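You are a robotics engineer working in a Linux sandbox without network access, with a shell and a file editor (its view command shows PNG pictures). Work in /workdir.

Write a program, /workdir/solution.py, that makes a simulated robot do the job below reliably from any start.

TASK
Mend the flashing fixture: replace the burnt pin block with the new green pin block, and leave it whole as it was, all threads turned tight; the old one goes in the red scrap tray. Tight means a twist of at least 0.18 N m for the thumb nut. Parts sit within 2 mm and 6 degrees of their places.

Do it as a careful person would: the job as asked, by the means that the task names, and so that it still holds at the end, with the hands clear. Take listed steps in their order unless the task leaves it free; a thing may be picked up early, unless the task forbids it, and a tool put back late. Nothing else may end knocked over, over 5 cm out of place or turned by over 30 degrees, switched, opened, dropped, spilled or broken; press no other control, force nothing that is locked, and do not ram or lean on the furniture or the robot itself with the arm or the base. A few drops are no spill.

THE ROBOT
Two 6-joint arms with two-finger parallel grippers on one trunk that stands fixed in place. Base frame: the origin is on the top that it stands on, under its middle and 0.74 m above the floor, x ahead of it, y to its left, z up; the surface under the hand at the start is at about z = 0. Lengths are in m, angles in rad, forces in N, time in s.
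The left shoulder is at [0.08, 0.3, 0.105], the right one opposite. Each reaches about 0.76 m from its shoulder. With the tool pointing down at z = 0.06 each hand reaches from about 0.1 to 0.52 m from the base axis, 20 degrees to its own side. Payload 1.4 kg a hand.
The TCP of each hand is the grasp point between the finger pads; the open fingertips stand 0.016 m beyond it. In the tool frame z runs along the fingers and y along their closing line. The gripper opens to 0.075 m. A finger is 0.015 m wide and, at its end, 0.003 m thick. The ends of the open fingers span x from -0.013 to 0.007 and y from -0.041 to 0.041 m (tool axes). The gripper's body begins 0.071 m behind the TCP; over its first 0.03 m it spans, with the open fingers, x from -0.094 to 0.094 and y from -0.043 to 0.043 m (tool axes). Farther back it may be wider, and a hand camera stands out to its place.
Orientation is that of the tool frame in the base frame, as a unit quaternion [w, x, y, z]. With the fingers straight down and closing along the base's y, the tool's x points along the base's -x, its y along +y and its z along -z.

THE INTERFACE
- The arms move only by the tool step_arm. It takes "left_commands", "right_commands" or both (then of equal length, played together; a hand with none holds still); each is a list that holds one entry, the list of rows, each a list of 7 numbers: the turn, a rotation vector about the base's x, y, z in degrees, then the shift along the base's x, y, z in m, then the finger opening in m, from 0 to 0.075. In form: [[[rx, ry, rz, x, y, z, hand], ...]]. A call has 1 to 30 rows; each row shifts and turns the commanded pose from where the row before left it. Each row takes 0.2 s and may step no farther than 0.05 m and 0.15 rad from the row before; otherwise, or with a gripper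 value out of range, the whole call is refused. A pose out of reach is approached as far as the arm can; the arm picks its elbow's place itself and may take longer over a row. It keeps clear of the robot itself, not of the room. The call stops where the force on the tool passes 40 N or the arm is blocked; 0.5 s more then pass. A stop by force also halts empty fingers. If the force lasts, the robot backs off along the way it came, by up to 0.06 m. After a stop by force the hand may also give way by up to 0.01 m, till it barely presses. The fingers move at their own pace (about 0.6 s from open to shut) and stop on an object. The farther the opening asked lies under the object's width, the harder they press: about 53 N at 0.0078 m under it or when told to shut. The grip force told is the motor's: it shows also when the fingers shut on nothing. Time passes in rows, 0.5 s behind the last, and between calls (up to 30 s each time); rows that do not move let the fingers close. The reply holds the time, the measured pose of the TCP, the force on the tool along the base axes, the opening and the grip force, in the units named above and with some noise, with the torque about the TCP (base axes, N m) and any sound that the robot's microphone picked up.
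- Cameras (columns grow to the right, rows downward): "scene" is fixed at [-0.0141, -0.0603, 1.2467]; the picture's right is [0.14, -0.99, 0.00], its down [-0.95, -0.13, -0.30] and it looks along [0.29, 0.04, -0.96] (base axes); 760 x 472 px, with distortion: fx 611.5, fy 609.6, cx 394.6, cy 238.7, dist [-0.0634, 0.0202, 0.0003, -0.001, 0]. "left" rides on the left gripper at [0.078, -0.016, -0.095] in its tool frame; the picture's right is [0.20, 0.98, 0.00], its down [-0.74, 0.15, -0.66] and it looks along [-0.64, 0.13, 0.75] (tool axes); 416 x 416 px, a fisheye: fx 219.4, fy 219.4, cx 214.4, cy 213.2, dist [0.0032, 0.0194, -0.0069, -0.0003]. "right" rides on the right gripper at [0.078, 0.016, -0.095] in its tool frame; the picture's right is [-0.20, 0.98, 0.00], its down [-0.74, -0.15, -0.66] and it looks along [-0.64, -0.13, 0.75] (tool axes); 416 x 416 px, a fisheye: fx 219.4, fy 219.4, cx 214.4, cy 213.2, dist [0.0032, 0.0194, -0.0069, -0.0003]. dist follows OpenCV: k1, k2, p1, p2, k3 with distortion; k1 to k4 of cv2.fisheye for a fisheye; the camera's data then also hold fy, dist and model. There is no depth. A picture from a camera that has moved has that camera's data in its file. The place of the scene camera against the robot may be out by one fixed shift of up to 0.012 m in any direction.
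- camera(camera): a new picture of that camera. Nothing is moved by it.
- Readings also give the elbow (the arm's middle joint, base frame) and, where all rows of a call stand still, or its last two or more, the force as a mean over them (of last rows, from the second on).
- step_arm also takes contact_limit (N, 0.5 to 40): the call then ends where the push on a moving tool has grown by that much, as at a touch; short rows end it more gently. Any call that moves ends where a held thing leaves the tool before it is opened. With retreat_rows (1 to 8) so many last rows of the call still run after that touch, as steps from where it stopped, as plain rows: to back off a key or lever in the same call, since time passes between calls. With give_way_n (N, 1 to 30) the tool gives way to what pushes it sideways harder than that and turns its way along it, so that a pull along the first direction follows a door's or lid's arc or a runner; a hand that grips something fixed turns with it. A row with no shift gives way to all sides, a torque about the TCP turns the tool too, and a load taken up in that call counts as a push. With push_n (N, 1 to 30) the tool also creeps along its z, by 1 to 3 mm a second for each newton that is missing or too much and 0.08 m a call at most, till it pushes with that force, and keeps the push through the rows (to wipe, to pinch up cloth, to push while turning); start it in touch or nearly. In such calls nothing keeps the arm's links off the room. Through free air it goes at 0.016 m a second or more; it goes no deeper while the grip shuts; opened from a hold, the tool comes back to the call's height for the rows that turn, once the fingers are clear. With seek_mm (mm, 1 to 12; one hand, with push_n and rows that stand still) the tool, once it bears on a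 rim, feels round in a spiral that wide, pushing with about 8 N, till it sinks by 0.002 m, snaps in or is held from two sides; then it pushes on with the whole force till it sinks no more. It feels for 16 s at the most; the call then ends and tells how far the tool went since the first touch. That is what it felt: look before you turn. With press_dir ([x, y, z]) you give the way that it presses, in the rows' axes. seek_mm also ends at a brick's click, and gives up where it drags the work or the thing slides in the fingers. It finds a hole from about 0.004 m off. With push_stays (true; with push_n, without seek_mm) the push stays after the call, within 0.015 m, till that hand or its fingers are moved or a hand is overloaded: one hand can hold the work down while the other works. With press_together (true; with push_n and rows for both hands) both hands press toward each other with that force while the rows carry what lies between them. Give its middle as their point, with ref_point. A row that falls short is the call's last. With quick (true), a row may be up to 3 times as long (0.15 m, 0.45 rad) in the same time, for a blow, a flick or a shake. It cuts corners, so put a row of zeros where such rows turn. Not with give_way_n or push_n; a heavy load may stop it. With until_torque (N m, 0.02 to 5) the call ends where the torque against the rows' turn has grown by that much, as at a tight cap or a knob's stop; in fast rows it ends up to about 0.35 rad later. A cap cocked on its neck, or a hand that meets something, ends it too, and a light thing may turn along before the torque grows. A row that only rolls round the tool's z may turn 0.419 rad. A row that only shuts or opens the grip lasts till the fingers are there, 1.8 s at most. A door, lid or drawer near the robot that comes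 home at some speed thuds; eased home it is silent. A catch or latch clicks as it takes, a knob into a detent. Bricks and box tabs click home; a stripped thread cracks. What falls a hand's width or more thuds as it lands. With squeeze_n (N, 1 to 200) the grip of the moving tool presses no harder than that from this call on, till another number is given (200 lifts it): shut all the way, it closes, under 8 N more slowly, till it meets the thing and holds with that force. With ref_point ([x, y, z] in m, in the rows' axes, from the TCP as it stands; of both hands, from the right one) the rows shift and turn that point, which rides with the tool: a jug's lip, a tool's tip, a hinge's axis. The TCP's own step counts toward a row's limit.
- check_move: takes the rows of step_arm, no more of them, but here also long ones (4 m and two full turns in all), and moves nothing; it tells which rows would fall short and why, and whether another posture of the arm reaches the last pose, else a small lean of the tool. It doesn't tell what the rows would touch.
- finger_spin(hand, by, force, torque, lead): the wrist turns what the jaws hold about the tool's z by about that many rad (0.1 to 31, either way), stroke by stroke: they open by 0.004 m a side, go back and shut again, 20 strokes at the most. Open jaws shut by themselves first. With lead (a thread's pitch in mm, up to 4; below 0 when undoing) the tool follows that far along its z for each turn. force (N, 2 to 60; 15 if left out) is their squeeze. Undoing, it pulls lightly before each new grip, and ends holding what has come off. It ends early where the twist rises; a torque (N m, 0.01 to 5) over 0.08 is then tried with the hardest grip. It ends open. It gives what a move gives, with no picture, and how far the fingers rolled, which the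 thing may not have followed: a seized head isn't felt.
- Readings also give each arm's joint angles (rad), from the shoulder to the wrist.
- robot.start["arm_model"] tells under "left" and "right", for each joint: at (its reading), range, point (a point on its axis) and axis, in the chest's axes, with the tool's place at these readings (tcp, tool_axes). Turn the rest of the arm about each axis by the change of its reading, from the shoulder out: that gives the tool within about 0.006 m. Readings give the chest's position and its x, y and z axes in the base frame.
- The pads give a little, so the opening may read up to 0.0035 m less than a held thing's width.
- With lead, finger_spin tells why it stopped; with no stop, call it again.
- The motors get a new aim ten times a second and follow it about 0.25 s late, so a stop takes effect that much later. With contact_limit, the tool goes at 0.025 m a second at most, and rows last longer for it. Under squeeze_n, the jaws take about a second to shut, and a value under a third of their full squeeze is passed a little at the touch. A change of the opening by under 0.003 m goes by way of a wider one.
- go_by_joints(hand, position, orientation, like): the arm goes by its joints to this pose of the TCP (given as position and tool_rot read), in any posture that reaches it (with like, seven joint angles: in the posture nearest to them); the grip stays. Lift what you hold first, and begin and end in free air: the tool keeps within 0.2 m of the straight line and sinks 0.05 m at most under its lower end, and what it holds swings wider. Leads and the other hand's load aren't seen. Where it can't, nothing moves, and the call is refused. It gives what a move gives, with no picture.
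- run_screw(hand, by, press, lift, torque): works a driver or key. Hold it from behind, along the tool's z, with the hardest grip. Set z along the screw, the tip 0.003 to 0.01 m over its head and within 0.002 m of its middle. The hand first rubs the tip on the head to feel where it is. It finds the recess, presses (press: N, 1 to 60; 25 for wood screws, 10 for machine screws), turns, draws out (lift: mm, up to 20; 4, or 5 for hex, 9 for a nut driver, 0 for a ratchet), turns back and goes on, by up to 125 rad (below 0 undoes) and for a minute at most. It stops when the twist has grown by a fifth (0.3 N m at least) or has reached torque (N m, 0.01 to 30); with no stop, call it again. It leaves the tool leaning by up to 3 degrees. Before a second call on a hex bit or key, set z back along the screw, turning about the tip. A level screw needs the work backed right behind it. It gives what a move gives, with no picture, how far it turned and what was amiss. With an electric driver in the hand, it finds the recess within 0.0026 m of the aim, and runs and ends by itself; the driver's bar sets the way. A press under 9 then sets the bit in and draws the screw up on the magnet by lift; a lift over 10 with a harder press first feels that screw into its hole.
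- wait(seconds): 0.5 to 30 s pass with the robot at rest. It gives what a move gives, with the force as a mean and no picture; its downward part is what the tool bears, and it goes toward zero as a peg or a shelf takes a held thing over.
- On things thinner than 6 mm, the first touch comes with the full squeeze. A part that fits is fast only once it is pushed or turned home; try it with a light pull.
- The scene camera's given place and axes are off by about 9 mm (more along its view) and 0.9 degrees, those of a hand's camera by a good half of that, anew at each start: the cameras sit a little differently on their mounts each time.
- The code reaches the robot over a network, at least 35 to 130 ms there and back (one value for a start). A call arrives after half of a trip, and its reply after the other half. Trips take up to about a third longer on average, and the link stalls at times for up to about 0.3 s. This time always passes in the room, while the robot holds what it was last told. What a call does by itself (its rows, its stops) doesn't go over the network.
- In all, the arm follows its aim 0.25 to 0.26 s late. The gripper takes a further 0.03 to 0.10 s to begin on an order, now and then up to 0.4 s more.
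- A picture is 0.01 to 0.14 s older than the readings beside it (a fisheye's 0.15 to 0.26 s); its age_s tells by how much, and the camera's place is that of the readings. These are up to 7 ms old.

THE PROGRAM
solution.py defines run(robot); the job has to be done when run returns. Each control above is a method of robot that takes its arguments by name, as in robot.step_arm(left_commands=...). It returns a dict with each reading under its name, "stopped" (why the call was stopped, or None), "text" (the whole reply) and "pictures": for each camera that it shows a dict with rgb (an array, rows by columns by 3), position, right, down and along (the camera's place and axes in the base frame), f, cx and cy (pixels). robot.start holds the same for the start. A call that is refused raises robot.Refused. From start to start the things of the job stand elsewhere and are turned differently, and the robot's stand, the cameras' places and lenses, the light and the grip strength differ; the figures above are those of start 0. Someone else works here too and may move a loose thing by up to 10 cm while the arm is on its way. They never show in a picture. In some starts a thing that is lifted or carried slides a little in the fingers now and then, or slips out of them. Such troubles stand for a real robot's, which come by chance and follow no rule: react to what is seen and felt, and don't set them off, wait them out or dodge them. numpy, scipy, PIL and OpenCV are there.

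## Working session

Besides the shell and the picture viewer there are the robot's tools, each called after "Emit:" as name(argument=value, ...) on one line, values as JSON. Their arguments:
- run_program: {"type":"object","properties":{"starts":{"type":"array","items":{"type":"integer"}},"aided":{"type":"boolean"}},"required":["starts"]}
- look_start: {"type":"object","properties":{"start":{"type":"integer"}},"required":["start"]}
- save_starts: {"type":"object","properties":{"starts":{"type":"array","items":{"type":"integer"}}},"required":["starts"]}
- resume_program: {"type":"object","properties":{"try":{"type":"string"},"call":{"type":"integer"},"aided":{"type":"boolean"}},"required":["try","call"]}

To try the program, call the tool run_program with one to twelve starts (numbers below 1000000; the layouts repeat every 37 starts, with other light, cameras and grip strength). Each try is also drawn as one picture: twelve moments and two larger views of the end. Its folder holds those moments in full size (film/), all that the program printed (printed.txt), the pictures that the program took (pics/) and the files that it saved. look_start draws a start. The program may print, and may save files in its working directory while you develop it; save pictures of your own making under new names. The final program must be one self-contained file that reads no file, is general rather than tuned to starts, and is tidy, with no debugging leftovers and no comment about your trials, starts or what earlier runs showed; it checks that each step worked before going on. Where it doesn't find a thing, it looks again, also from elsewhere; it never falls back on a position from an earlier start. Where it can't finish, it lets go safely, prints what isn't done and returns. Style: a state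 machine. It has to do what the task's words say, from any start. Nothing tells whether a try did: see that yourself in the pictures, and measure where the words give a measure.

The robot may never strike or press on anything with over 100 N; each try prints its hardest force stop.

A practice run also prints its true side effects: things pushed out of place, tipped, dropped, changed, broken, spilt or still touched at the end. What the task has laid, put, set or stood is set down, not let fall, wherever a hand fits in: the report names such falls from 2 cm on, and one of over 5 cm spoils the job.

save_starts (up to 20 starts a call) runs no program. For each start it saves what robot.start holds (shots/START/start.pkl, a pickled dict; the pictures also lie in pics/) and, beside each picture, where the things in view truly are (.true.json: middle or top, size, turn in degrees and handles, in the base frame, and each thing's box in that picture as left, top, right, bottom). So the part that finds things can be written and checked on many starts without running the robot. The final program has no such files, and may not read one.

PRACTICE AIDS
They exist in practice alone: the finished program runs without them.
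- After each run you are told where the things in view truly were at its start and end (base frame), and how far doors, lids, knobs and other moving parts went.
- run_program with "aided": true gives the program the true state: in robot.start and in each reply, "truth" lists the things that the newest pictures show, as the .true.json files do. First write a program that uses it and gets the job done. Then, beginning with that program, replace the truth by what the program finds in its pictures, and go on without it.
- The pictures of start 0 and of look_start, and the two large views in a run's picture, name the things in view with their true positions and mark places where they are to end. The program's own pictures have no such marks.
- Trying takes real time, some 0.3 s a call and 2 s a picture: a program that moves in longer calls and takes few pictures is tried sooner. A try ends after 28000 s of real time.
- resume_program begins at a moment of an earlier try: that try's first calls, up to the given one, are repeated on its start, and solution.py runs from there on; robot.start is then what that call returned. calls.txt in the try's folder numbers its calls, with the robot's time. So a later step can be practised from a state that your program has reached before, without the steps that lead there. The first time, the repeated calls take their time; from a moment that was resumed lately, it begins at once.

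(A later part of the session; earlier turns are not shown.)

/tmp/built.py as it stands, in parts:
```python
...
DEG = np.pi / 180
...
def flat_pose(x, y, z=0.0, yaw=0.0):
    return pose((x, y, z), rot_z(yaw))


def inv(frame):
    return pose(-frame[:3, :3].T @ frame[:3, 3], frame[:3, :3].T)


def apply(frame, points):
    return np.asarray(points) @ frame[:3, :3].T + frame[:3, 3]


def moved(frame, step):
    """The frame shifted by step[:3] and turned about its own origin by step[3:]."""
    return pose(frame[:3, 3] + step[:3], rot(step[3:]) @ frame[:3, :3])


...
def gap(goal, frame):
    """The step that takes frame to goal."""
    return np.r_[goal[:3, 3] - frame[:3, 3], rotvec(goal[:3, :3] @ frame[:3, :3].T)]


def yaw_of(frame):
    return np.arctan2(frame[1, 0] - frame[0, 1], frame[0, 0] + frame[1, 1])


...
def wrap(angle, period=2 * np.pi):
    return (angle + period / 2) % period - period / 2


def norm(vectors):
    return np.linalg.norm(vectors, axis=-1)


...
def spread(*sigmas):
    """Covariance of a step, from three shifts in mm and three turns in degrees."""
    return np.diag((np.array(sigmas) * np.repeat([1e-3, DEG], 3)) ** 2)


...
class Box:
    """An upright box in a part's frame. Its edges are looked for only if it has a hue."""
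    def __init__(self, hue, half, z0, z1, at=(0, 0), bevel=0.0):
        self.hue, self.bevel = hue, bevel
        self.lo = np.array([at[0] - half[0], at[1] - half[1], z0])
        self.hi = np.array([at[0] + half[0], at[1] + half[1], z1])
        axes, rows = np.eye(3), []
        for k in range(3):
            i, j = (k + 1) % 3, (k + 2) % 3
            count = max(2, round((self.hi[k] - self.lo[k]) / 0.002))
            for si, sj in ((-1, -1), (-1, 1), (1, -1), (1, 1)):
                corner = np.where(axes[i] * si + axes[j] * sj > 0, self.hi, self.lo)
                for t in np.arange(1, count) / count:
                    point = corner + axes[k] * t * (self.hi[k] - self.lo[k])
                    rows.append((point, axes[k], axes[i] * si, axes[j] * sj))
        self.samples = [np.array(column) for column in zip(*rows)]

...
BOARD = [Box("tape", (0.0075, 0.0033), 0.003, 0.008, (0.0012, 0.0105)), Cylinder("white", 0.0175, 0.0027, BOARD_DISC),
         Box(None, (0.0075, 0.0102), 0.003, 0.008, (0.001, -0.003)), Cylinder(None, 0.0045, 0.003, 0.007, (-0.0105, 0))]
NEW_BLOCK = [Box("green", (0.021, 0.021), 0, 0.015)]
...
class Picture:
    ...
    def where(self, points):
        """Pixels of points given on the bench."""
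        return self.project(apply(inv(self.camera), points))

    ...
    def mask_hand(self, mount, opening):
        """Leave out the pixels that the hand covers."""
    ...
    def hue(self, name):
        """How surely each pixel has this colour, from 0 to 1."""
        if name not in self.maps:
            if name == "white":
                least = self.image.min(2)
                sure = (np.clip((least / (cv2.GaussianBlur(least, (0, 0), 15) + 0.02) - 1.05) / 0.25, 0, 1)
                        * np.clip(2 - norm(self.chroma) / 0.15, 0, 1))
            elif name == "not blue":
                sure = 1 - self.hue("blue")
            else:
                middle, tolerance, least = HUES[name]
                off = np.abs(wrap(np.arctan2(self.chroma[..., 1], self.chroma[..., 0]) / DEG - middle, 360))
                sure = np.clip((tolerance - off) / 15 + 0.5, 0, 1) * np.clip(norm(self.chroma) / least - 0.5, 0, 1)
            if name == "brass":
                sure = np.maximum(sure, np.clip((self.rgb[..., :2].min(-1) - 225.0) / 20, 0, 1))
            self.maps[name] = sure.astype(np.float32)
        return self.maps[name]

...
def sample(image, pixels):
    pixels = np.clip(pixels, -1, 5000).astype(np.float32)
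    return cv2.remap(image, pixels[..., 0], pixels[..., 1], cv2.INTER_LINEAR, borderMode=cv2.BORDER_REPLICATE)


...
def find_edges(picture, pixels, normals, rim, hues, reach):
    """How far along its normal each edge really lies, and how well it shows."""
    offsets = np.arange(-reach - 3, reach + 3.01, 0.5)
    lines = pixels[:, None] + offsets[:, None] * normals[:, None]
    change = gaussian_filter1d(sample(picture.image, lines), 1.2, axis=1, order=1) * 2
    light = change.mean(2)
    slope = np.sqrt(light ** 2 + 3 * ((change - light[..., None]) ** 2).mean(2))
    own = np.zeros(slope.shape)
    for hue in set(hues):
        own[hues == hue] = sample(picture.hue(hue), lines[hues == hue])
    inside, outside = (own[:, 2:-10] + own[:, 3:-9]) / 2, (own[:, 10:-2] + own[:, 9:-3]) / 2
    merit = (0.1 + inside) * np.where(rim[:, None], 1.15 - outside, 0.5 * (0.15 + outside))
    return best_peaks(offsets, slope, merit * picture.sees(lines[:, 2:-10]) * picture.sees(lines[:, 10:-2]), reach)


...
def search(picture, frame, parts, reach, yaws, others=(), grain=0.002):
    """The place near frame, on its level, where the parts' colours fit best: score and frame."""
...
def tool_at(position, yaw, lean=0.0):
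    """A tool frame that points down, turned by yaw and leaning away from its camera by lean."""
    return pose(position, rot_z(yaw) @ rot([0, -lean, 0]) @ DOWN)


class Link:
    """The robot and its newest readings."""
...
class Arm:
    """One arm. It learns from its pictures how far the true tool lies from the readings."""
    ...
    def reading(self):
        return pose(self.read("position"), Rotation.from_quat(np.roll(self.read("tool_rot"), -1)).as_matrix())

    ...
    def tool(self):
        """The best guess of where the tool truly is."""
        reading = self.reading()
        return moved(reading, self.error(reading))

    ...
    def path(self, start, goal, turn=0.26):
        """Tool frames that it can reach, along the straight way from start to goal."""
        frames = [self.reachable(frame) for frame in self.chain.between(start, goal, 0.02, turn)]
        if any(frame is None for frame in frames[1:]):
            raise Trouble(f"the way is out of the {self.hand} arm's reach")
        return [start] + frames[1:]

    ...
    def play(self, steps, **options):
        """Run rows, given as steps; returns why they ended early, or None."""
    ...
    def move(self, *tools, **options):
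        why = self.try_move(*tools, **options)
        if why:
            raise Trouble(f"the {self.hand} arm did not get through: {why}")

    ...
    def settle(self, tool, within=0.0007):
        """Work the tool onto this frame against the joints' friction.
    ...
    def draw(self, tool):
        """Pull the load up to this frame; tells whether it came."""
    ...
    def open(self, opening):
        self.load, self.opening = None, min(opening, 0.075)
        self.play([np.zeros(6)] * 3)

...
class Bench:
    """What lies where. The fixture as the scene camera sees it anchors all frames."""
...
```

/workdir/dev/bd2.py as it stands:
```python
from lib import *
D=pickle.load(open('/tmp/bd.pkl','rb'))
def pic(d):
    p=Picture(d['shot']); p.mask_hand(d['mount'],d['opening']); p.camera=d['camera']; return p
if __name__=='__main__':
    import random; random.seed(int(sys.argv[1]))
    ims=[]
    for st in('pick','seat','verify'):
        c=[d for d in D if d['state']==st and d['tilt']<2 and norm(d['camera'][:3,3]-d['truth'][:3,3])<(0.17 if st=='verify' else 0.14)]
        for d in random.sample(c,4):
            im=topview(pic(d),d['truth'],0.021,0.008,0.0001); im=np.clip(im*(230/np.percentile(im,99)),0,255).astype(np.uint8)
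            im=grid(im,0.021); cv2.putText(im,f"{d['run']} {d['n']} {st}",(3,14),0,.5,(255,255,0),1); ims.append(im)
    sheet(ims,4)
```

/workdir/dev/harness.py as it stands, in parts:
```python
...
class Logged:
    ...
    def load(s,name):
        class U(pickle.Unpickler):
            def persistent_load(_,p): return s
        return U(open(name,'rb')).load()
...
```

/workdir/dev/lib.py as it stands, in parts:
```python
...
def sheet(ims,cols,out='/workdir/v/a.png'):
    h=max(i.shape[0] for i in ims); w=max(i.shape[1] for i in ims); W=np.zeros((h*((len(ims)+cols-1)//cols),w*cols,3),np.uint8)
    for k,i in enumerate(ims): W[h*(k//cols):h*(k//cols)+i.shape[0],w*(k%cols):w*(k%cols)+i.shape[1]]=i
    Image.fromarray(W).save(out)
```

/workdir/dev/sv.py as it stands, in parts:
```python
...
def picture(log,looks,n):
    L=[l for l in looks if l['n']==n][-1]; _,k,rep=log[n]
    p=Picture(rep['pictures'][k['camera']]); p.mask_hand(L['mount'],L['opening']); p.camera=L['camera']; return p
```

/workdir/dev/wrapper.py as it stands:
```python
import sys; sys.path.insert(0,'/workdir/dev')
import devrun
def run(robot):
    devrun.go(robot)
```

```bash
cd /workdir/dev; cat > bd4.py <<'E'
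from bd2 import *
ims=[]
for d in D:
    if d['run']=='027_start1' and d['n'] in (368,384,391,404,408,410):
        p=pic(d); f=d['truth'].copy(); f[:3,:3]=np.eye(3) if d['n']>390 else f[:3,:3]
        for t0 in (0,4,8):
            g=f@flat_pose(0,0,0,t0*DEG); fit=Fit(p,lambda s:inv(p.camera)@moved(g,s),Bench.FLAT,[(BOARD,np.eye(4))])
            print(d['n'],t0,d['raw']['yaw'],d['raw']['tilt'],round(yaw_of(moved(g,fit.step))/DEG,1),fit.step[:3]*1000,f'q{fit.quality:.2f}/{fit.count} all {fit.met.mean():.2f}')
            if t0!=4:
                c=p.where(f[:3,3]+UP*.005).astype(int); S=7; im=draw(p,[fit],S)[(c[1]-30)*S:(c[1]+30)*S,(c[0]-30)*S:(c[0]+30)*S].copy(); cv2.putText(im,f"{d['n']} {t0}",(3,14),0,.5,(255,255,0),1); ims.append(im)
sheet(ims,4)
E
python bd4.py
```

```text
368 0 -88.0 0 1.4 [-1.01 -0.26  0.01] q0.93/71 all 0.85
368 4 -88.0 0 4.7 [-1.03 -0.26  0.01] q0.93/71 all 0.84
368 8 -88.0 0 5.8 [-1.01 -0.27  0.01] q0.93/70 all 0.84
384 0 -80.0 0 8.4 [-1.44 -1.37 -0.01] q0.77/43 all 0.61
384 4 -80.0 0 9.1 [-1.44 -1.37 -0.01] q0.79/43 all 0.63
384 8 -80.0 0 10.2 [-1.54 -1.42 -0.01] q0.77/43 all 0.61
391 0 -80.0 1 -1.2 [0.17 0.37 0.01] q0.67/43 all 0.50
391 4 -80.0 1 7.3 [0.15 0.4  0.01] q0.79/42 all 0.55
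391 8 -80.0 1 8.1 [0.21 0.37 0.01] q0.82/44 all 0.59
404 0 -81.0 2 2.1 [-0.03 -0.46 -0.01] q0.83/42 all 0.59
404 4 -81.0 2 4.3 [ 0.   -0.49 -0.01] q0.85/41 all 0.59
404 8 -81.0 2 5.0 [ 0.03 -0.5  -0.01] q0.90/41 all 0.62
408 0 -82.0 3 -2.7 [-0.26  0.29  0.01] q0.85/71 all 0.75
408 4 -82.0 3 2.9 [-0.27  0.31  0.01] q0.85/71 all 0.76
408 8 -82.0 3 8.9 [-0.28  0.3   0.01] q0.86/71 all 0.79
410 0 -82.0 3 5.0 [0.14 0.   0.01] q0.93/86 all 0.93
410 4 -82.0 3 5.3 [0.14 0.   0.01] q0.93/86 all 0.92
410 8 -82.0 3 5.7 [ 0.15 -0.    0.01] q0.95/86 all 0.92
```

View /workdir/v/a.png

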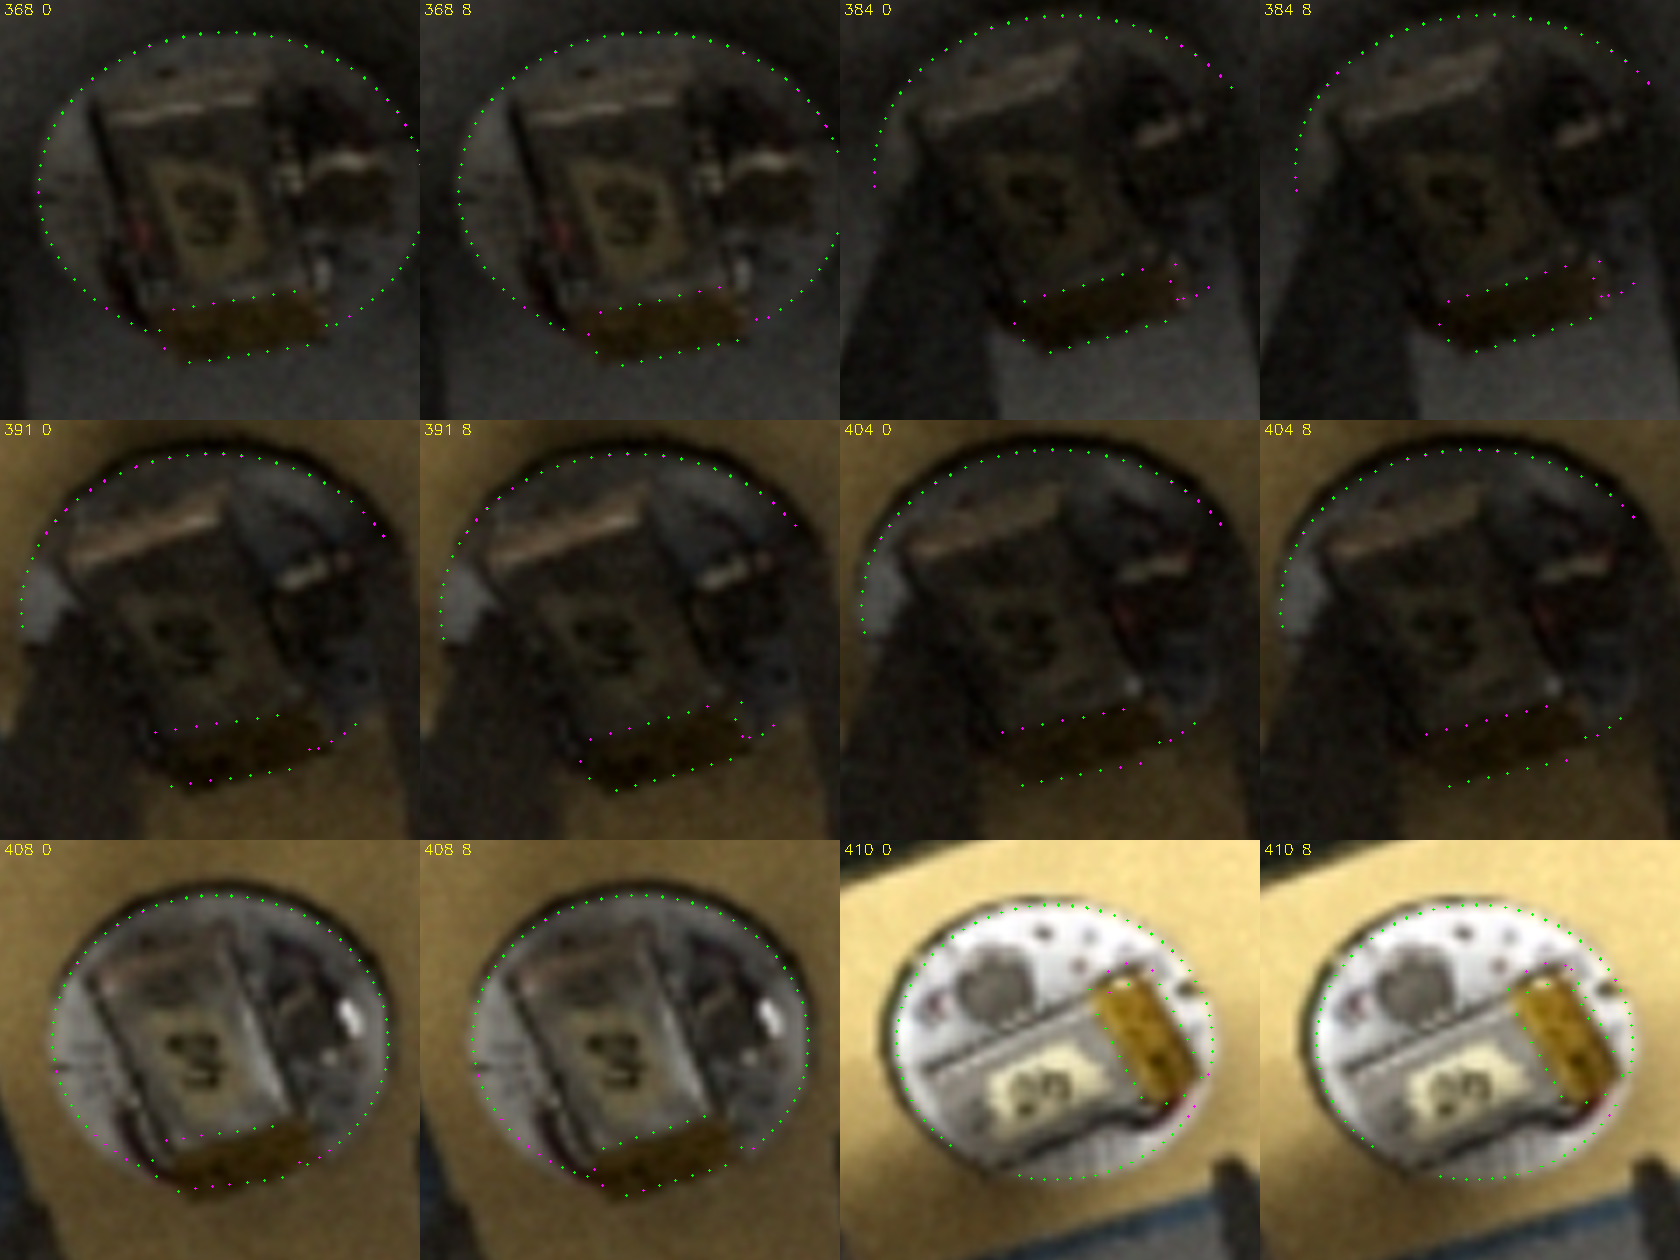

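```bash
cd /workdir/dev; cat > t18.py <<'E'
import pickle,sys,glob,re,numpy as np
for run in sorted(sum([glob.glob('/workdir/runs/'+a+'*') for a in sys.argv[1:]],[])):
    if not glob.glob(run+'/log.pkl'): continue
    log=pickle.load(open(run+'/log.pkl','rb'))
    L=[l for l in open(run+'/trace.txt') if re.match(r'\[\d+\] \w+ [lr] ',l)]; o=[]
    for a,b in zip(L,L[1:]+['[99999]']):
        if 'reference board' not in a: continue
        i,j=int(a[1:a.index(']')]),min(int(b[1:b.index(']')]),len(log)-1); st,h=a.split()[1:3]; H={'l':'left','r':'right'}[h]
        m=re.search(r'\[([\d.-]+), ([\d.-]+), ([\d.-]+)\] y(\S+) t(\d+)',a)
        if not m: continue
        s=f"{float(m[4])+90:.0f}"+(f"t{m[5]}" if int(m[5])>1 else '')
        if st=='pick':
            z=[r[H+'_position'][2] for n,k,r in log[i+1:j+1] if 'contact_limit' in k]; touch=z[-1] if z else np.nan; o.append(f'| {h} {s}')
        if st=='grasp':
            o+=[f"({r[H+'_opening']*1000:.0f}@{(r[H+'_position'][2]-touch)*1000:.1f})" for n,k,r in log[i+1:j+1] if 'squeeze_n' in k]; o.append(s)
        if st in('park','seat'): o.append(st[0].upper()+s+(f"z{float(m[3]):.0f}" if st=='seat' else ''))
    t=[x for n,k,r in log if r.get('truth') for x in (r['truth']['things'] if isinstance(r['truth'],dict) else r['truth']) if x['name']=='reference board' and 'centre' in x][-1]
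    print(run[14:].replace('_start','/'),*o,'END',t['yaw']+90,t['tilt'])
E
python t18.py 019 022 027
```

```text
019/1 | l 0 (23@0.6) 0 P0 | r 0 (22@5.2) 0 S0z41 END 0.0 0
019/12 | l 0 (23@-0.3) 0 P-1 | r -1 (22@5.7) -1 S1t7z43 S2z41 END 2.0 0
019/13 | l 0 (23@0.7) 0 P0 | l 0 (23@5.1) 0 S0t3z42 S0z41 END 0.0 0
019/14 | l 0 (23@1.3) 0 P0 | l 0 (23@4.6) 0 S0z41 END 0.0 0
019/15 | l 0 (22@1.0) -1 P-1 | l -1 (22@4.7) -1 S1t3z41 END 1.0 0
019/17 | l 0 (22@1.0) 0 P-1 | l 1 | l 0 | l 0 | l 0 | l 0 | l 0 END 0.0 0
019/19 | l 0 (22@0.9) 0 P29 | l 29 (22@4.8) 30 S0z41 END 0.0 0
019/23 | l 0 (22@0.4) 0 P0 | l 0 (22@5.0) 1 S2z41 END 2.0 0
019/24 | r 0 (22@1.3) 0 P1 | r 2 | l 2 | r 2 (22@6.3) 4 S2z41 END 2.0 0
019/25 | l 0 (23@1.2) 0 P0 | r 0 (23@5.1) 0 S-1t3z41 END -1.0 0
019/26 | l 0 (26@0.6) (23@2.2) 0 P0 | l 0 (23@5.4) -1 S0t3z41 END -1.0 0
019/6 | l 0 (22@1.2) -1 P-1 | l -1 (22@4.6) -1 S-1z41 END -1.0 0
022/17 | l 0 (22@1.1) 0 P-1 | l -1 (22@4.3) 0 S1z41 END 1.0 0
022/37 | r 0 (22@1.0) 1 P1 | r 1 (23@3.2) 3 S1z41 END 1.0 0
022/39 | l 0 (22@0.1) 0 P-1 | l -1 (22@4.4) -1 S2t3z41 END 3.0 0
022/40 | l 0 (23@0.7) 0 P0 | l 0 (22@4.8) 0 S1z41 END 1.0 0
022/41 | r 0 (22@0.9) 0 P1 END 1.0 0
022/42 | l 0 (22@0.6) 0 P0 END 0.0 0
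022/44 | r 0t2 (26@1.0) (22@2.2) 1 P30 | l 30 (23@3.5) 29 S0t4z42 | r 1 (22@1.6) 1t2 S2z41 END 2.0 0
022/45 | l 0 (23@1.6) 1 P0 | r 0 (23@4.6) 0 S-2z41 END -2.0 0
022/46 | l 0 (22@1.4) -1 P-31 | l -31 (22@3.9) -31 S1t3z41 END 0.0 0
022/47 | l 0 (23@2.1) 0 P-1 | r -1 (22@4.7) -1 S1z41 END 1.0 0
022/48 | l 0 (23@0.3) -1 P0 | l 0 (22@3.8) 0 S1z41 END 1.0 0
022/53 | r 0 (23@0.5) 0 P0 | r 0 (34@2.0) (23@3.7) 1 S1z41 END 1.0 0
027/1 | l 0 (23@0.4) 0 P-1 | r 2 (34@2.8) (23@4.2) 10 S8t3z41 END 8.0 0
027/42 | l 0 (22@0.6) 0 P-29 | r -29 (22@3.1) -26 S2t2z42 S1z41 END 1.0 0
027/49 | r 0 (23@-0.2) 0 P1 | r 1 (22@4.6) 2 S0t3z41 END 0.0 0
027/50 | l 0 (23@1.5) 0 P0 | l 0 (23@4.2) -1 S3z42 | l 3 (23@0.4) 3 S1t4z41 | l 0 (23@2.1) -3 S0t3z41 END 0.0 0
027/51 | l 0 (22@1.4) 0 P0 | l 0 (22@3.5) 0 S2z41 END 2.0 0
027/52 | l 0 (22@1.3) 0 P0 | l 0 (23@4.7) 0 S2t3z41 END 2.0 0
027/54 | l 0 (23@0.9) -1 P-1 | l -1 (7@2.7) -10t149 | r -11t180 | l -11t180 | l -11t180 | r -11t180 | l -11t180 | l -11t180 | l -11t180 END -11.0 180
027/55 | r 0 (23@-0.1) 0 P0 | r 0 (23@3.3) 4 S4t3z41 END 3.0 0
027/56 | l 0 (22@0.6) -1 P59 | l 59 (22@3.5) 59 S-1z41 END -1.0 0
027/57 | l 0 (23@0.2) -1 P-1 | l -1 (34@2.3) (24@3.0) 5 S7z41 | l 7t4 (25@0.9) (23@0.8) 7 S-1z42 END -1.0 0
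027/58 | r 0 (23@0.8) 1 P-29 | l -29 (34@2.8) (23@3.5) -28 S0z41 END 0.0 0
027/59 | l 0 (23@0.6) 0 P-1 | l -1 (26@3.8) (24@3.5) -18 S-17z41 | l -17 (23@0.4) -18 S0z41 END 0.0 0
```

```bash
cd /workdir; cat > solution.py <<'E'
import sys; sys.path.insert(0,'/workdir/dev')
from lib import *
def run(robot):
    link=Link(robot); arms=[Arm(link,'left'),Arm(link,'right')]
    for arm,(x,y,yaw) in ((arms[0],(0.223,-0.096,-90)),(arms[1],(0.147,-0.135,90))):
        t=tool_at((x,y,0.12),yaw*DEG); arm.opening=0.05
        arm.move(*arm.path(arm.tool(),t)[1:])
        for k in range(10):
            t2=moved(t,np.r_[np.random.randn(3)*0.002,0,0,0]); n=link.reply['time_s']
            arm.settle(t2); z=lambda:out.append(gap(arm.reading(),t2)[2]*1000); out=[]; z(); n=link.reply['time_s']-n
            arm.play([np.zeros(6)]*2); z()
            arm.open(0.044); z()
            arm.opening=0.023; arm.play([np.zeros(6)]*6,squeeze_n=20 if k%2 else 5); z()
            arm.open(0.05); z()
            print(arm.hand[0],round(n),np.round(out,1))
        arm.move(*arm.path(arm.tool(),arm.home)[1:])
E
```

```text
(no output)
```

Emit:
run_program(starts=[54], aided=true)

```text
start 54: the program crashed; ended at 25 s after 11 calls; force stops 0; side effects: none; picture: runs/029_start54/film.png
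truly, at the start (base frame, m): green pin block middle [0.173, 0.227, 0.009], turned 19.0 degrees; nest plate middle [0.3, 0.04, 0.037], turned -90.0 degrees; reference board middle [0.3, 0.04, 0.041], turned -90.0 degrees; red bridge middle [0.3, 0.04, 0.05], turned -90.0 degrees; thumb nut middle [0.3, 0.096, 0.066], turned -90.0 degrees; thumb nut middle [0.3, -0.016, 0.066], turned -90.0 degrees; burnt pin block middle [0.3, 0.04, 0.027], turned -90.0 degrees; red scrap tray top [0.321, -0.166, 0.004], turned -120.0 degrees; white plug middle [0.351, 0.295, 0.005], turned -90.0 degrees; white plug middle [0.351, 0.341, 0.005], turned -90.0 degrees; blue plug middle [0.348, 0.395, 0.005], turned -90.0 degrees; blue plug middle [0.347, 0.441, 0.005], turned -90.0 degrees; red scrap tray middle [0.321, -0.166, 0.014], turned -120.0 degrees; docked watch head middle [0.469, 0.47, 0.051], turned -20.0 degrees; white lead middle [0.229, 0.318, 0.002]; red plug middle [0.348, 0.495, 0.005], turned -90.0 degrees
truly, at the end (base frame, m): green pin block middle [0.173, 0.227, 0.009], turned 19.0 degrees; nest plate middle [0.3, 0.04, 0.037], turned -90.0 degrees; reference board middle [0.3, 0.04, 0.041], turned -90.0 degrees; red bridge middle [0.3, 0.04, 0.05], turned -90.0 degrees; thumb nut middle [0.3, 0.096, 0.066], turned -90.0 degrees; red scrap tray top [0.321, -0.166, 0.004], turned -120.0 degrees; red scrap tray middle [0.321, -0.166, 0.014], turned -120.0 degrees; fixture leaflet middle [0.567, -0.056, 0.133], turned -79.0 degrees; white plug middle [0.351, 0.295, 0.005], turned -90.0 degrees; white lead middle [0.229, 0.318, 0.002]
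l 12 [-0.3 -0.3  0.2 -1.3 -0.9]
Traceback (most recent call last):
  File "solution.py", line 10, in run
    arm.settle(t2); z=lambda:out.append(gap(arm.reading(),t2)[2]*1000); out=[]; z(); n=link.reply['time_s']-n
    ~~~~~~~~~~^^^^
  File "/tmp/built.py", line 887, in settle
    self.move(tool, pace=0.004)
    ~~~~~~~~~^^^^^^^^^^^^^^^^^^
  File "/tmp/built.py", line 870, in move
    raise Trouble(f"the {self.hand} arm did not get through: {why}")
lib.Trouble: the left arm did not get through: out of reach
```

```bash
cd /workdir; sed -i 's/t=tool_at((x,y,0.12),yaw\*DEG); arm.opening=0.05/t=tool_at((x,y,0.05),yaw*DEG); arm.opening=0.05; arm.move(*arm.path(arm.tool(),raised(t,0.06))[1:])/; s/        arm.move(\*arm.path(arm.tool(),arm.home)\[1:\])/        arm.move(*arm.path(arm.tool(),raised(t,0.07))[1:]); arm.move(*arm.path(arm.tool(),arm.home)[1:])/' solution.py; cat solution.py | sed -n 5,8p
```

```text
    for arm,(x,y,yaw) in ((arms[0],(0.223,-0.096,-90)),(arms[1],(0.147,-0.135,90))):
        t=tool_at((x,y,0.05),yaw*DEG); arm.opening=0.05; arm.move(*arm.path(arm.tool(),raised(t,0.06))[1:])
        arm.move(*arm.path(arm.tool(),t)[1:])
        for k in range(10):
```

Emit:
run_program(starts=[54], aided=true)

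```text
start 54: the program ran to its end; ended at 325 s after 177 calls; force stops 0; side effects: none; picture: runs/030_start54/film.png
truly, at the start (base frame, m): green pin block middle [0.173, 0.227, 0.009], turned 19.0 degrees; nest plate middle [0.3, 0.04, 0.037], turned -90.0 degrees; reference board middle [0.3, 0.04, 0.041], turned -90.0 degrees; red bridge middle [0.3, 0.04, 0.05], turned -90.0 degrees; thumb nut middle [0.3, 0.096, 0.066], turned -90.0 degrees; thumb nut middle [0.3, -0.016, 0.066], turned -90.0 degrees; burnt pin block middle [0.3, 0.04, 0.027], turned -90.0 degrees; red scrap tray top [0.321, -0.166, 0.004], turned -120.0 degrees; white plug middle [0.351, 0.295, 0.005], turned -90.0 degrees; white plug middle [0.351, 0.341, 0.005], turned -90.0 degrees; blue plug middle [0.348, 0.395, 0.005], turned -90.0 degrees; blue plug middle [0.347, 0.441, 0.005], turned -90.0 degrees; red scrap tray middle [0.321, -0.166, 0.014], turned -120.0 degrees; docked watch head middle [0.469, 0.47, 0.051], turned -20.0 degrees; white lead middle [0.229, 0.318, 0.002]; red plug middle [0.348, 0.495, 0.005], turned -90.0 degrees
truly, at the end (base frame, m): green pin block middle [0.173, 0.227, 0.009], turned 19.0 degrees; nest plate middle [0.3, 0.04, 0.037], turned -90.0 degrees; reference board middle [0.3, 0.04, 0.041], turned -90.0 degrees; red bridge middle [0.3, 0.04, 0.05], turned -90.0 degrees; thumb nut middle [0.3, 0.096, 0.066], turned -90.0 degrees; thumb nut middle [0.3, -0.016, 0.066], turned -90.0 degrees; burnt pin block middle [0.3, 0.04, 0.027], turned -90.0 degrees; red scrap tray top [0.321, -0.166, 0.004], turned -120.0 degrees; white plug middle [0.351, 0.295, 0.005], turned -90.0 degrees; white plug middle [0.351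, 0.341, 0.005], turned -90.0 degrees; blue plug middle [0.348, 0.395, 0.005], turned -90.0 degrees; blue plug middle [0.347, 0.441, 0.005], turned -90.0 degrees; red scrap tray middle [0.321, -0.166, 0.014], turned -120.0 degrees; docked watch head middle [0.469, 0.47, 0.051], turned -20.0 degrees; white lead middle [0.229, 0.318, 0.002]; red plug middle [0.348, 0.495, 0.005], turned -90.0 degrees
l 8 [ 3.3  3.2  2.5 -0.7 -1.6]
l 9 [-0.2 -0.2 -0.2  0.  -0.7]
l 9 [ 0.2  0.2 -0.2 -0.7 -0.5]
l 9 [-0.6 -0.7 -1.2 -2.8 -2.8]
l 9 [-0.2 -0.3 -1.9 -1.4 -1.2]
l 9 [-1.9 -1.9 -2.3 -2.1 -2. ]
l 7 [ 0.7  0.7 -1.9 -0.8 -0.8]
l 9 [-2.6 -2.7 -1.8 -1.7 -2. ]
l 7 [ 0.   0.   0.1 -0.1 -0.4]
l 9 [1.3 1.1 0.7 0.4 0.3]
r 8 [-0.  -0.1 -1.  -0.9 -0.8]
r 5 [-0.1 -0.2 -0.5 -0.5 -0.5]
r 8 [ 0.5  0.4  0.2 -0.2 -0.1]
r 9 [ 0.6  0.5 -0.1 -0.6 -0.7]
r 7 [-0.1 -0.2 -1.4 -1.3 -1.2]
r 9 [-0.3 -0.4 -1.  -0.9 -1.1]
r 5 [-0.1 -0.1 -1.1 -1.1 -1. ]
r 7 [ 0.8  0.7 -0.2 -0.2 -0.5]
r 9 [-0.2 -0.3 -0.8 -1.  -1. ]
r 9 [-0.1 -0.4 -0.8 -0.8 -0.7]
```

```bash
cd /workdir/dev; cp wrapper.py ../solution.py; cat > bd5.py <<'E'
from bd2 import *
def strips(spec,step=0.0004):
    out=[]
    for ax,(a0,a1),(b0,b1) in spec:   # ax: axis across the edge
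        g=np.stack(np.meshgrid(np.arange(a0,a1+1e-6,step*1000),np.arange(b0,b1+1e-6,step*1000),indexing='ij'),-1)/1000
        if ax==1: g=g[...,::-1]
        out.append(np.concatenate([g,np.full(g.shape[:2]+(1,),0.008)],-1))
    return out
SP={'a':[(0,(-8.5,-4),(-13,13)),(0,(6.5,11),(-13,13)),(1,(5.5,17),(-5.5,8)),(1,(-17,-10),(-5.5,8))],
    'b':[(0,(-8.5,-4),(-13,13)),(0,(6.5,11),(-13,13)),(1,(5.5,15),(-5.5,8))],
    'c':[(1,(5.5,17),(-5.5,8)),(1,(-17,-10),(-5.5,8))],
    'd':[(0,(-8.5,-4),(-13,13)),(0,(6.5,11),(-13,13))]}
SP={k:strips(v) for k,v in SP.items()}
def scan(p,frame,mode,ts):
    img=np.log(cv2.GaussianBlur(p.image,(0,0),mode.get('blur',0.5))+mode.get('eps',0.1)); m=img.mean(2,keepdims=True); img=m+(img-m)*mode.get('cw',1)
    clear=cv2.erode(p.clear.astype(np.uint8),np.ones((mode.get('er',3),)*2)).astype(np.float32); sc=[]
    for t in ts:
        s=0
        for G in SP[mode.get('sp','a')]:
            px=p.where(apply(frame@flat_pose(0,0,0,t),G)); g=np.gradient(sample(img,px),axis=0)*sample(clear,px)[...,None]
            if mode.get('sat'): g=g/np.sqrt(1+(norm(g)[...,None]/mode['sat'])**2)
            s+=(norm(g.sum(1))**mode.get('pw',2)).sum()
        sc.append(s)
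    return np.array(sc)
def turn(p,frame,mode,reach=16):
    ts=np.arange(-reach,reach+.1,1)*DEG; sc=gaussian_filter1d(scan(p,frame,mode,ts),mode.get('sm',1),mode='nearest')
    k=int(np.clip(sc.argmax(),1,len(sc)-2)); a,b,c=sc[k-1:k+2]
    return ts[k]+DEG*np.clip(0.5*(a-c)/min(a-2*b+c,-1e-12),-1,1)
np.random.seed(0)
S=[d for d in D if d['tilt']<8 and d['q']>.55]; P=[pic(d) for d in S]; N=np.random.randn(len(S),3)*[.0005,.0005,4*DEG]
near=np.array([norm(d['camera'][:3,3]-d['truth'][:3,3]) for d in S]); held=np.array([d['load'] is not None for d in S])
ver=np.array([d['state']=='verify' for d in S])
def rep(name,e):
    print(name,*[f"{n}: {e[m].mean():.2f}±{e[m].std():.2f} max {np.abs(e[m]).max():.1f} n>3 {(np.abs(e[m])>3).sum()} |" for n,m in(('held',held),('near',~held&~ver&(near<.15)),('far',~held&~ver&(near>=.15)),('verify',ver))],flush=True)
def one(mode): return np.array([(turn(p,d['truth']@flat_pose(n[0],n[1],0,n[2]),mode)+n[2])/DEG for d,p,n in zip(S,P,N)])
if __name__=='__main__':
    from multiprocessing import Pool
    M=eval(sys.argv[1])
    with Pool(6) as pool:
        for m,e in zip(M,pool.map(one,M)): rep(str(m),e)
E
nproc; python bd5.py "[{},{'sp':'b'},{'sp':'c'},{'sp':'d'},{'cw':2.5},{'cw':2.5,'sat':.2},{'cw':2.5,'er':5},{'cw':2.5,'er':7},{'cw':4,'er':5},{'cw':2.5,'er':5,'pw':3},{'cw':2.5,'er':5,'sp':'c'},{'cw':2.5,'er':5,'sat':.1}]"
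```

```text
2
{} held: -1.03±1.69 max 10.7 n>3 11 | near: -0.21±1.60 max 9.2 n>3 3 | far: -0.83±1.72 max 8.3 n>3 11 | verify: -0.90±2.31 max 10.2 n>3 8 |
{'sp': 'b'} held: -1.05±2.68 max 16.7 n>3 19 | near: -0.39±1.99 max 9.5 n>3 4 | far: -0.86±1.76 max 8.4 n>3 10 | verify: -1.21±2.67 max 10.2 n>3 12 |
{'sp': 'c'} held: 1.63±1.81 max 7.2 n>3 39 | near: 0.77±1.49 max 4.0 n>3 6 | far: 0.33±1.96 max 5.4 n>3 14 | verify: 0.89±1.79 max 4.3 n>3 8 |
{'sp': 'd'} held: -1.93±3.16 max 16.7 n>3 36 | near: -0.66±2.31 max 10.1 n>3 5 | far: -1.19±2.06 max 9.1 n>3 15 | verify: -2.13±3.25 max 10.5 n>3 19 |
{'cw': 2.5} held: -0.36±1.90 max 8.7 n>3 13 | near: 0.04±1.19 max 6.4 n>3 2 | far: -0.43±1.22 max 5.2 n>3 3 | verify: 0.03±1.33 max 6.1 n>3 1 |
{'cw': 2.5, 'sat': 0.2} held: 0.02±1.79 max 9.6 n>3 10 | near: -0.04±1.08 max 5.6 n>3 1 | far: -0.72±1.34 max 6.4 n>3 7 | verify: -0.49±1.39 max 6.5 n>3 4 |
{'cw': 2.5, 'er': 5} held: -0.39±1.98 max 8.5 n>3 12 | near: 0.02±1.21 max 6.4 n>3 2 | far: -0.43±1.22 max 5.2 n>3 3 | verify: 0.04±1.32 max 6.1 n>3 1 |
{'cw': 2.5, 'er': 7} held: -0.48±2.03 max 8.1 n>3 15 | near: -0.03±1.23 max 6.4 n>3 2 | far: -0.44±1.22 max 5.2 n>3 3 | verify: 0.04±1.33 max 6.1 n>3 1 |
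{'cw': 4, 'er': 5} held: 0.14±2.10 max 8.9 n>3 18 | near: 0.13±1.30 max 5.5 n>3 3 | far: -0.12±1.30 max 4.7 n>3 3 | verify: 0.54±1.24 max 4.4 n>3 1 |
{'cw': 2.5, 'er': 5, 'pw': 3} held: -0.63±1.90 max 7.9 n>3 13 | near: 0.03±1.80 max 9.2 n>3 3 | far: 0.03±1.23 max 5.6 n>3 3 | verify: -0.16±2.56 max 10.2 n>3 6 |
{'cw': 2.5, 'er': 5, 'sp': 'c'} held: 1.85±1.92 max 8.5 n>3 44 | near: 0.60±1.57 max 4.6 n>3 5 | far: 0.40±2.00 max 5.8 n>3 14 | verify: 1.13±1.81 max 4.4 n>3 11 |
{'cw': 2.5, 'er': 5, 'sat': 0.1} held: 0.17±1.80 max 10.2 n>3 10 | near: -0.04±1.10 max 5.0 n>3 1 | far: -0.71±1.31 max 6.2 n>3 7 | verify: -0.60±1.40 max 6.5 n>3 4 |
```

```bash
cd /workdir/dev; cat > bd6.py <<'E'
from bd2 import *
import lib
src=lib.SRC
def variant(subs):
    s=src
    for a,b in subs:
        assert s.count(a)==1,a; s=s.replace(a,b)
    g={}; exec(compile(s,'v','exec'),g); return g
V={'dense':[("count = max(2, round((self.hi[k] - self.lo[k]) / 0.002))","count = max(2, round((self.hi[k] - self.lo[k]) / (0.001 if hue=='tape' else 0.002)))")],
'norm':[("    own = np.zeros(slope.shape)\n","    slope = slope / np.clip(sample(picture.image, lines).mean((1, 2)), 0.3, 1)[:, None]\n    own = np.zeros(slope.shape)\n")],
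'batt':[("Box(None, (0.0075, 0.0102), 0.003, 0.008, (0.001, -0.003))",'Box("not white", (0.0072, 0.0102), 0.003, 0.008, (0.0012, -0.003))'),('            elif name == "not blue":\n                sure = 1 - self.hue("blue")','            elif name.startswith("not "):\n                sure = 1 - self.hue(name[4:])')],
}
np.random.seed(0)
S=[d for d in D if d['tilt']<8 and d['q']>.55]; N=np.random.randn(len(S),3)*[.0005,.0005,5*DEG]
near=np.array([norm(d['camera'][:3,3]-d['truth'][:3,3]) for d in S]); held=np.array([d['load'] is not None for d in S]); ver=np.array([d['state']=='verify' for d in S])
def rep(name,e,q):
    print(name,*[f"{n}: {e[m].mean():.2f}±{e[m].std():.2f} max {np.abs(e[m]).max():.1f} n>3 {(np.abs(e[m])>3).sum()} q{np.percentile(q[m],5):.2f} |" for n,m in(('held',held),('near',~held&~ver&(near<.15)),('far',~held&~ver&(near>=.15)),('verify',ver))],flush=True)
def one(names):
    g=variant(sum([V[n] for n in names if n in V],[])); e=[]; q=[]
    for d,n in zip(S,N):
        p=g['Picture'](d['shot']); p.mask_hand(d['mount'],d['opening']); p.camera=d['camera']
        f=d['truth']@flat_pose(n[0],n[1],0,n[2]); R=(6,4,3,2,2)+((2,2,2) if 'long' in names else ())
        fit=g['Fit'](p,lambda s:inv(p.camera)@moved(f,s),spread(2,2,.2,.3,.3,40 if 'wide' in names else 15),[(g['BOARD'],np.eye(4))],reaches=R); e.append(wrap(yaw_of(moved(f,fit.step))-yaw_of(d['truth']))/DEG); q.append(fit.quality)
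    return np.array(e),np.array(q)
if __name__=='__main__':
    from multiprocessing import Pool
    M=[a.split('+') for a in sys.argv[1:]]
    with Pool(2) as pool:
        for m,e in zip(M,pool.map(one,M)): rep('+'.join(m),*e)
E
python bd6.py x dense norm batt dense+norm dense+norm+long dense+norm+batt dense+norm+wide
```

```text
x held: -0.75±1.39 max 6.0 n>3 10 q0.80 | near: -0.47±0.98 max 2.9 n>3 0 q0.75 | far: -0.22±1.60 max 8.6 n>3 5 q0.78 | verify: -0.51±1.91 max 10.1 n>3 2 q0.77 |
dense held: -0.80±1.10 max 5.2 n>3 4 q0.75 | near: -0.42±0.89 max 2.7 n>3 0 q0.76 | far: -0.13±0.99 max 3.2 n>3 1 q0.77 | verify: -0.20±1.01 max 3.0 n>3 1 q0.80 |
norm held: -0.70±1.38 max 4.5 n>3 10 q0.82 | near: -0.41±0.95 max 2.5 n>3 0 q0.80 | far: -0.14±1.44 max 5.6 n>3 5 q0.79 | verify: -0.43±1.72 max 10.5 n>3 1 q0.79 |
batt held: -0.38±1.81 max 5.6 n>3 12 q0.67 | near: 0.42±1.79 max 4.3 n>3 8 q0.69 | far: 0.67±2.03 max 5.4 n>3 19 q0.67 | verify: 0.73±1.72 max 4.4 n>3 5 q0.72 |
dense+norm held: -0.78±1.12 max 4.9 n>3 4 q0.74 | near: -0.41±0.84 max 2.4 n>3 0 q0.80 | far: -0.11±1.00 max 3.2 n>3 1 q0.78 | verify: -0.12±1.00 max 3.0 n>3 0 q0.81 |
dense+norm+long held: -0.77±1.12 max 4.9 n>3 4 q0.76 | near: -0.41±0.85 max 2.4 n>3 0 q0.79 | far: -0.12±1.00 max 3.1 n>3 1 q0.78 | verify: -0.15±0.99 max 3.0 n>3 1 q0.80 |
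dense+norm+batt held: -0.77±1.11 max 4.7 n>3 3 q0.73 | near: -0.03±1.08 max 3.3 n>3 1 q0.73 | far: 0.35±1.35 max 4.5 n>3 3 q0.71 | verify: 0.42±1.14 max 2.6 n>3 0 q0.73 |
dense+norm+wide held: -0.80±1.11 max 5.2 n>3 4 q0.77 | near: -0.37±0.89 max 2.6 n>3 0 q0.79 | far: -0.13±1.02 max 3.8 n>3 1 q0.77 | verify: -0.09±0.96 max 3.0 n>3 1 q0.80 |
```

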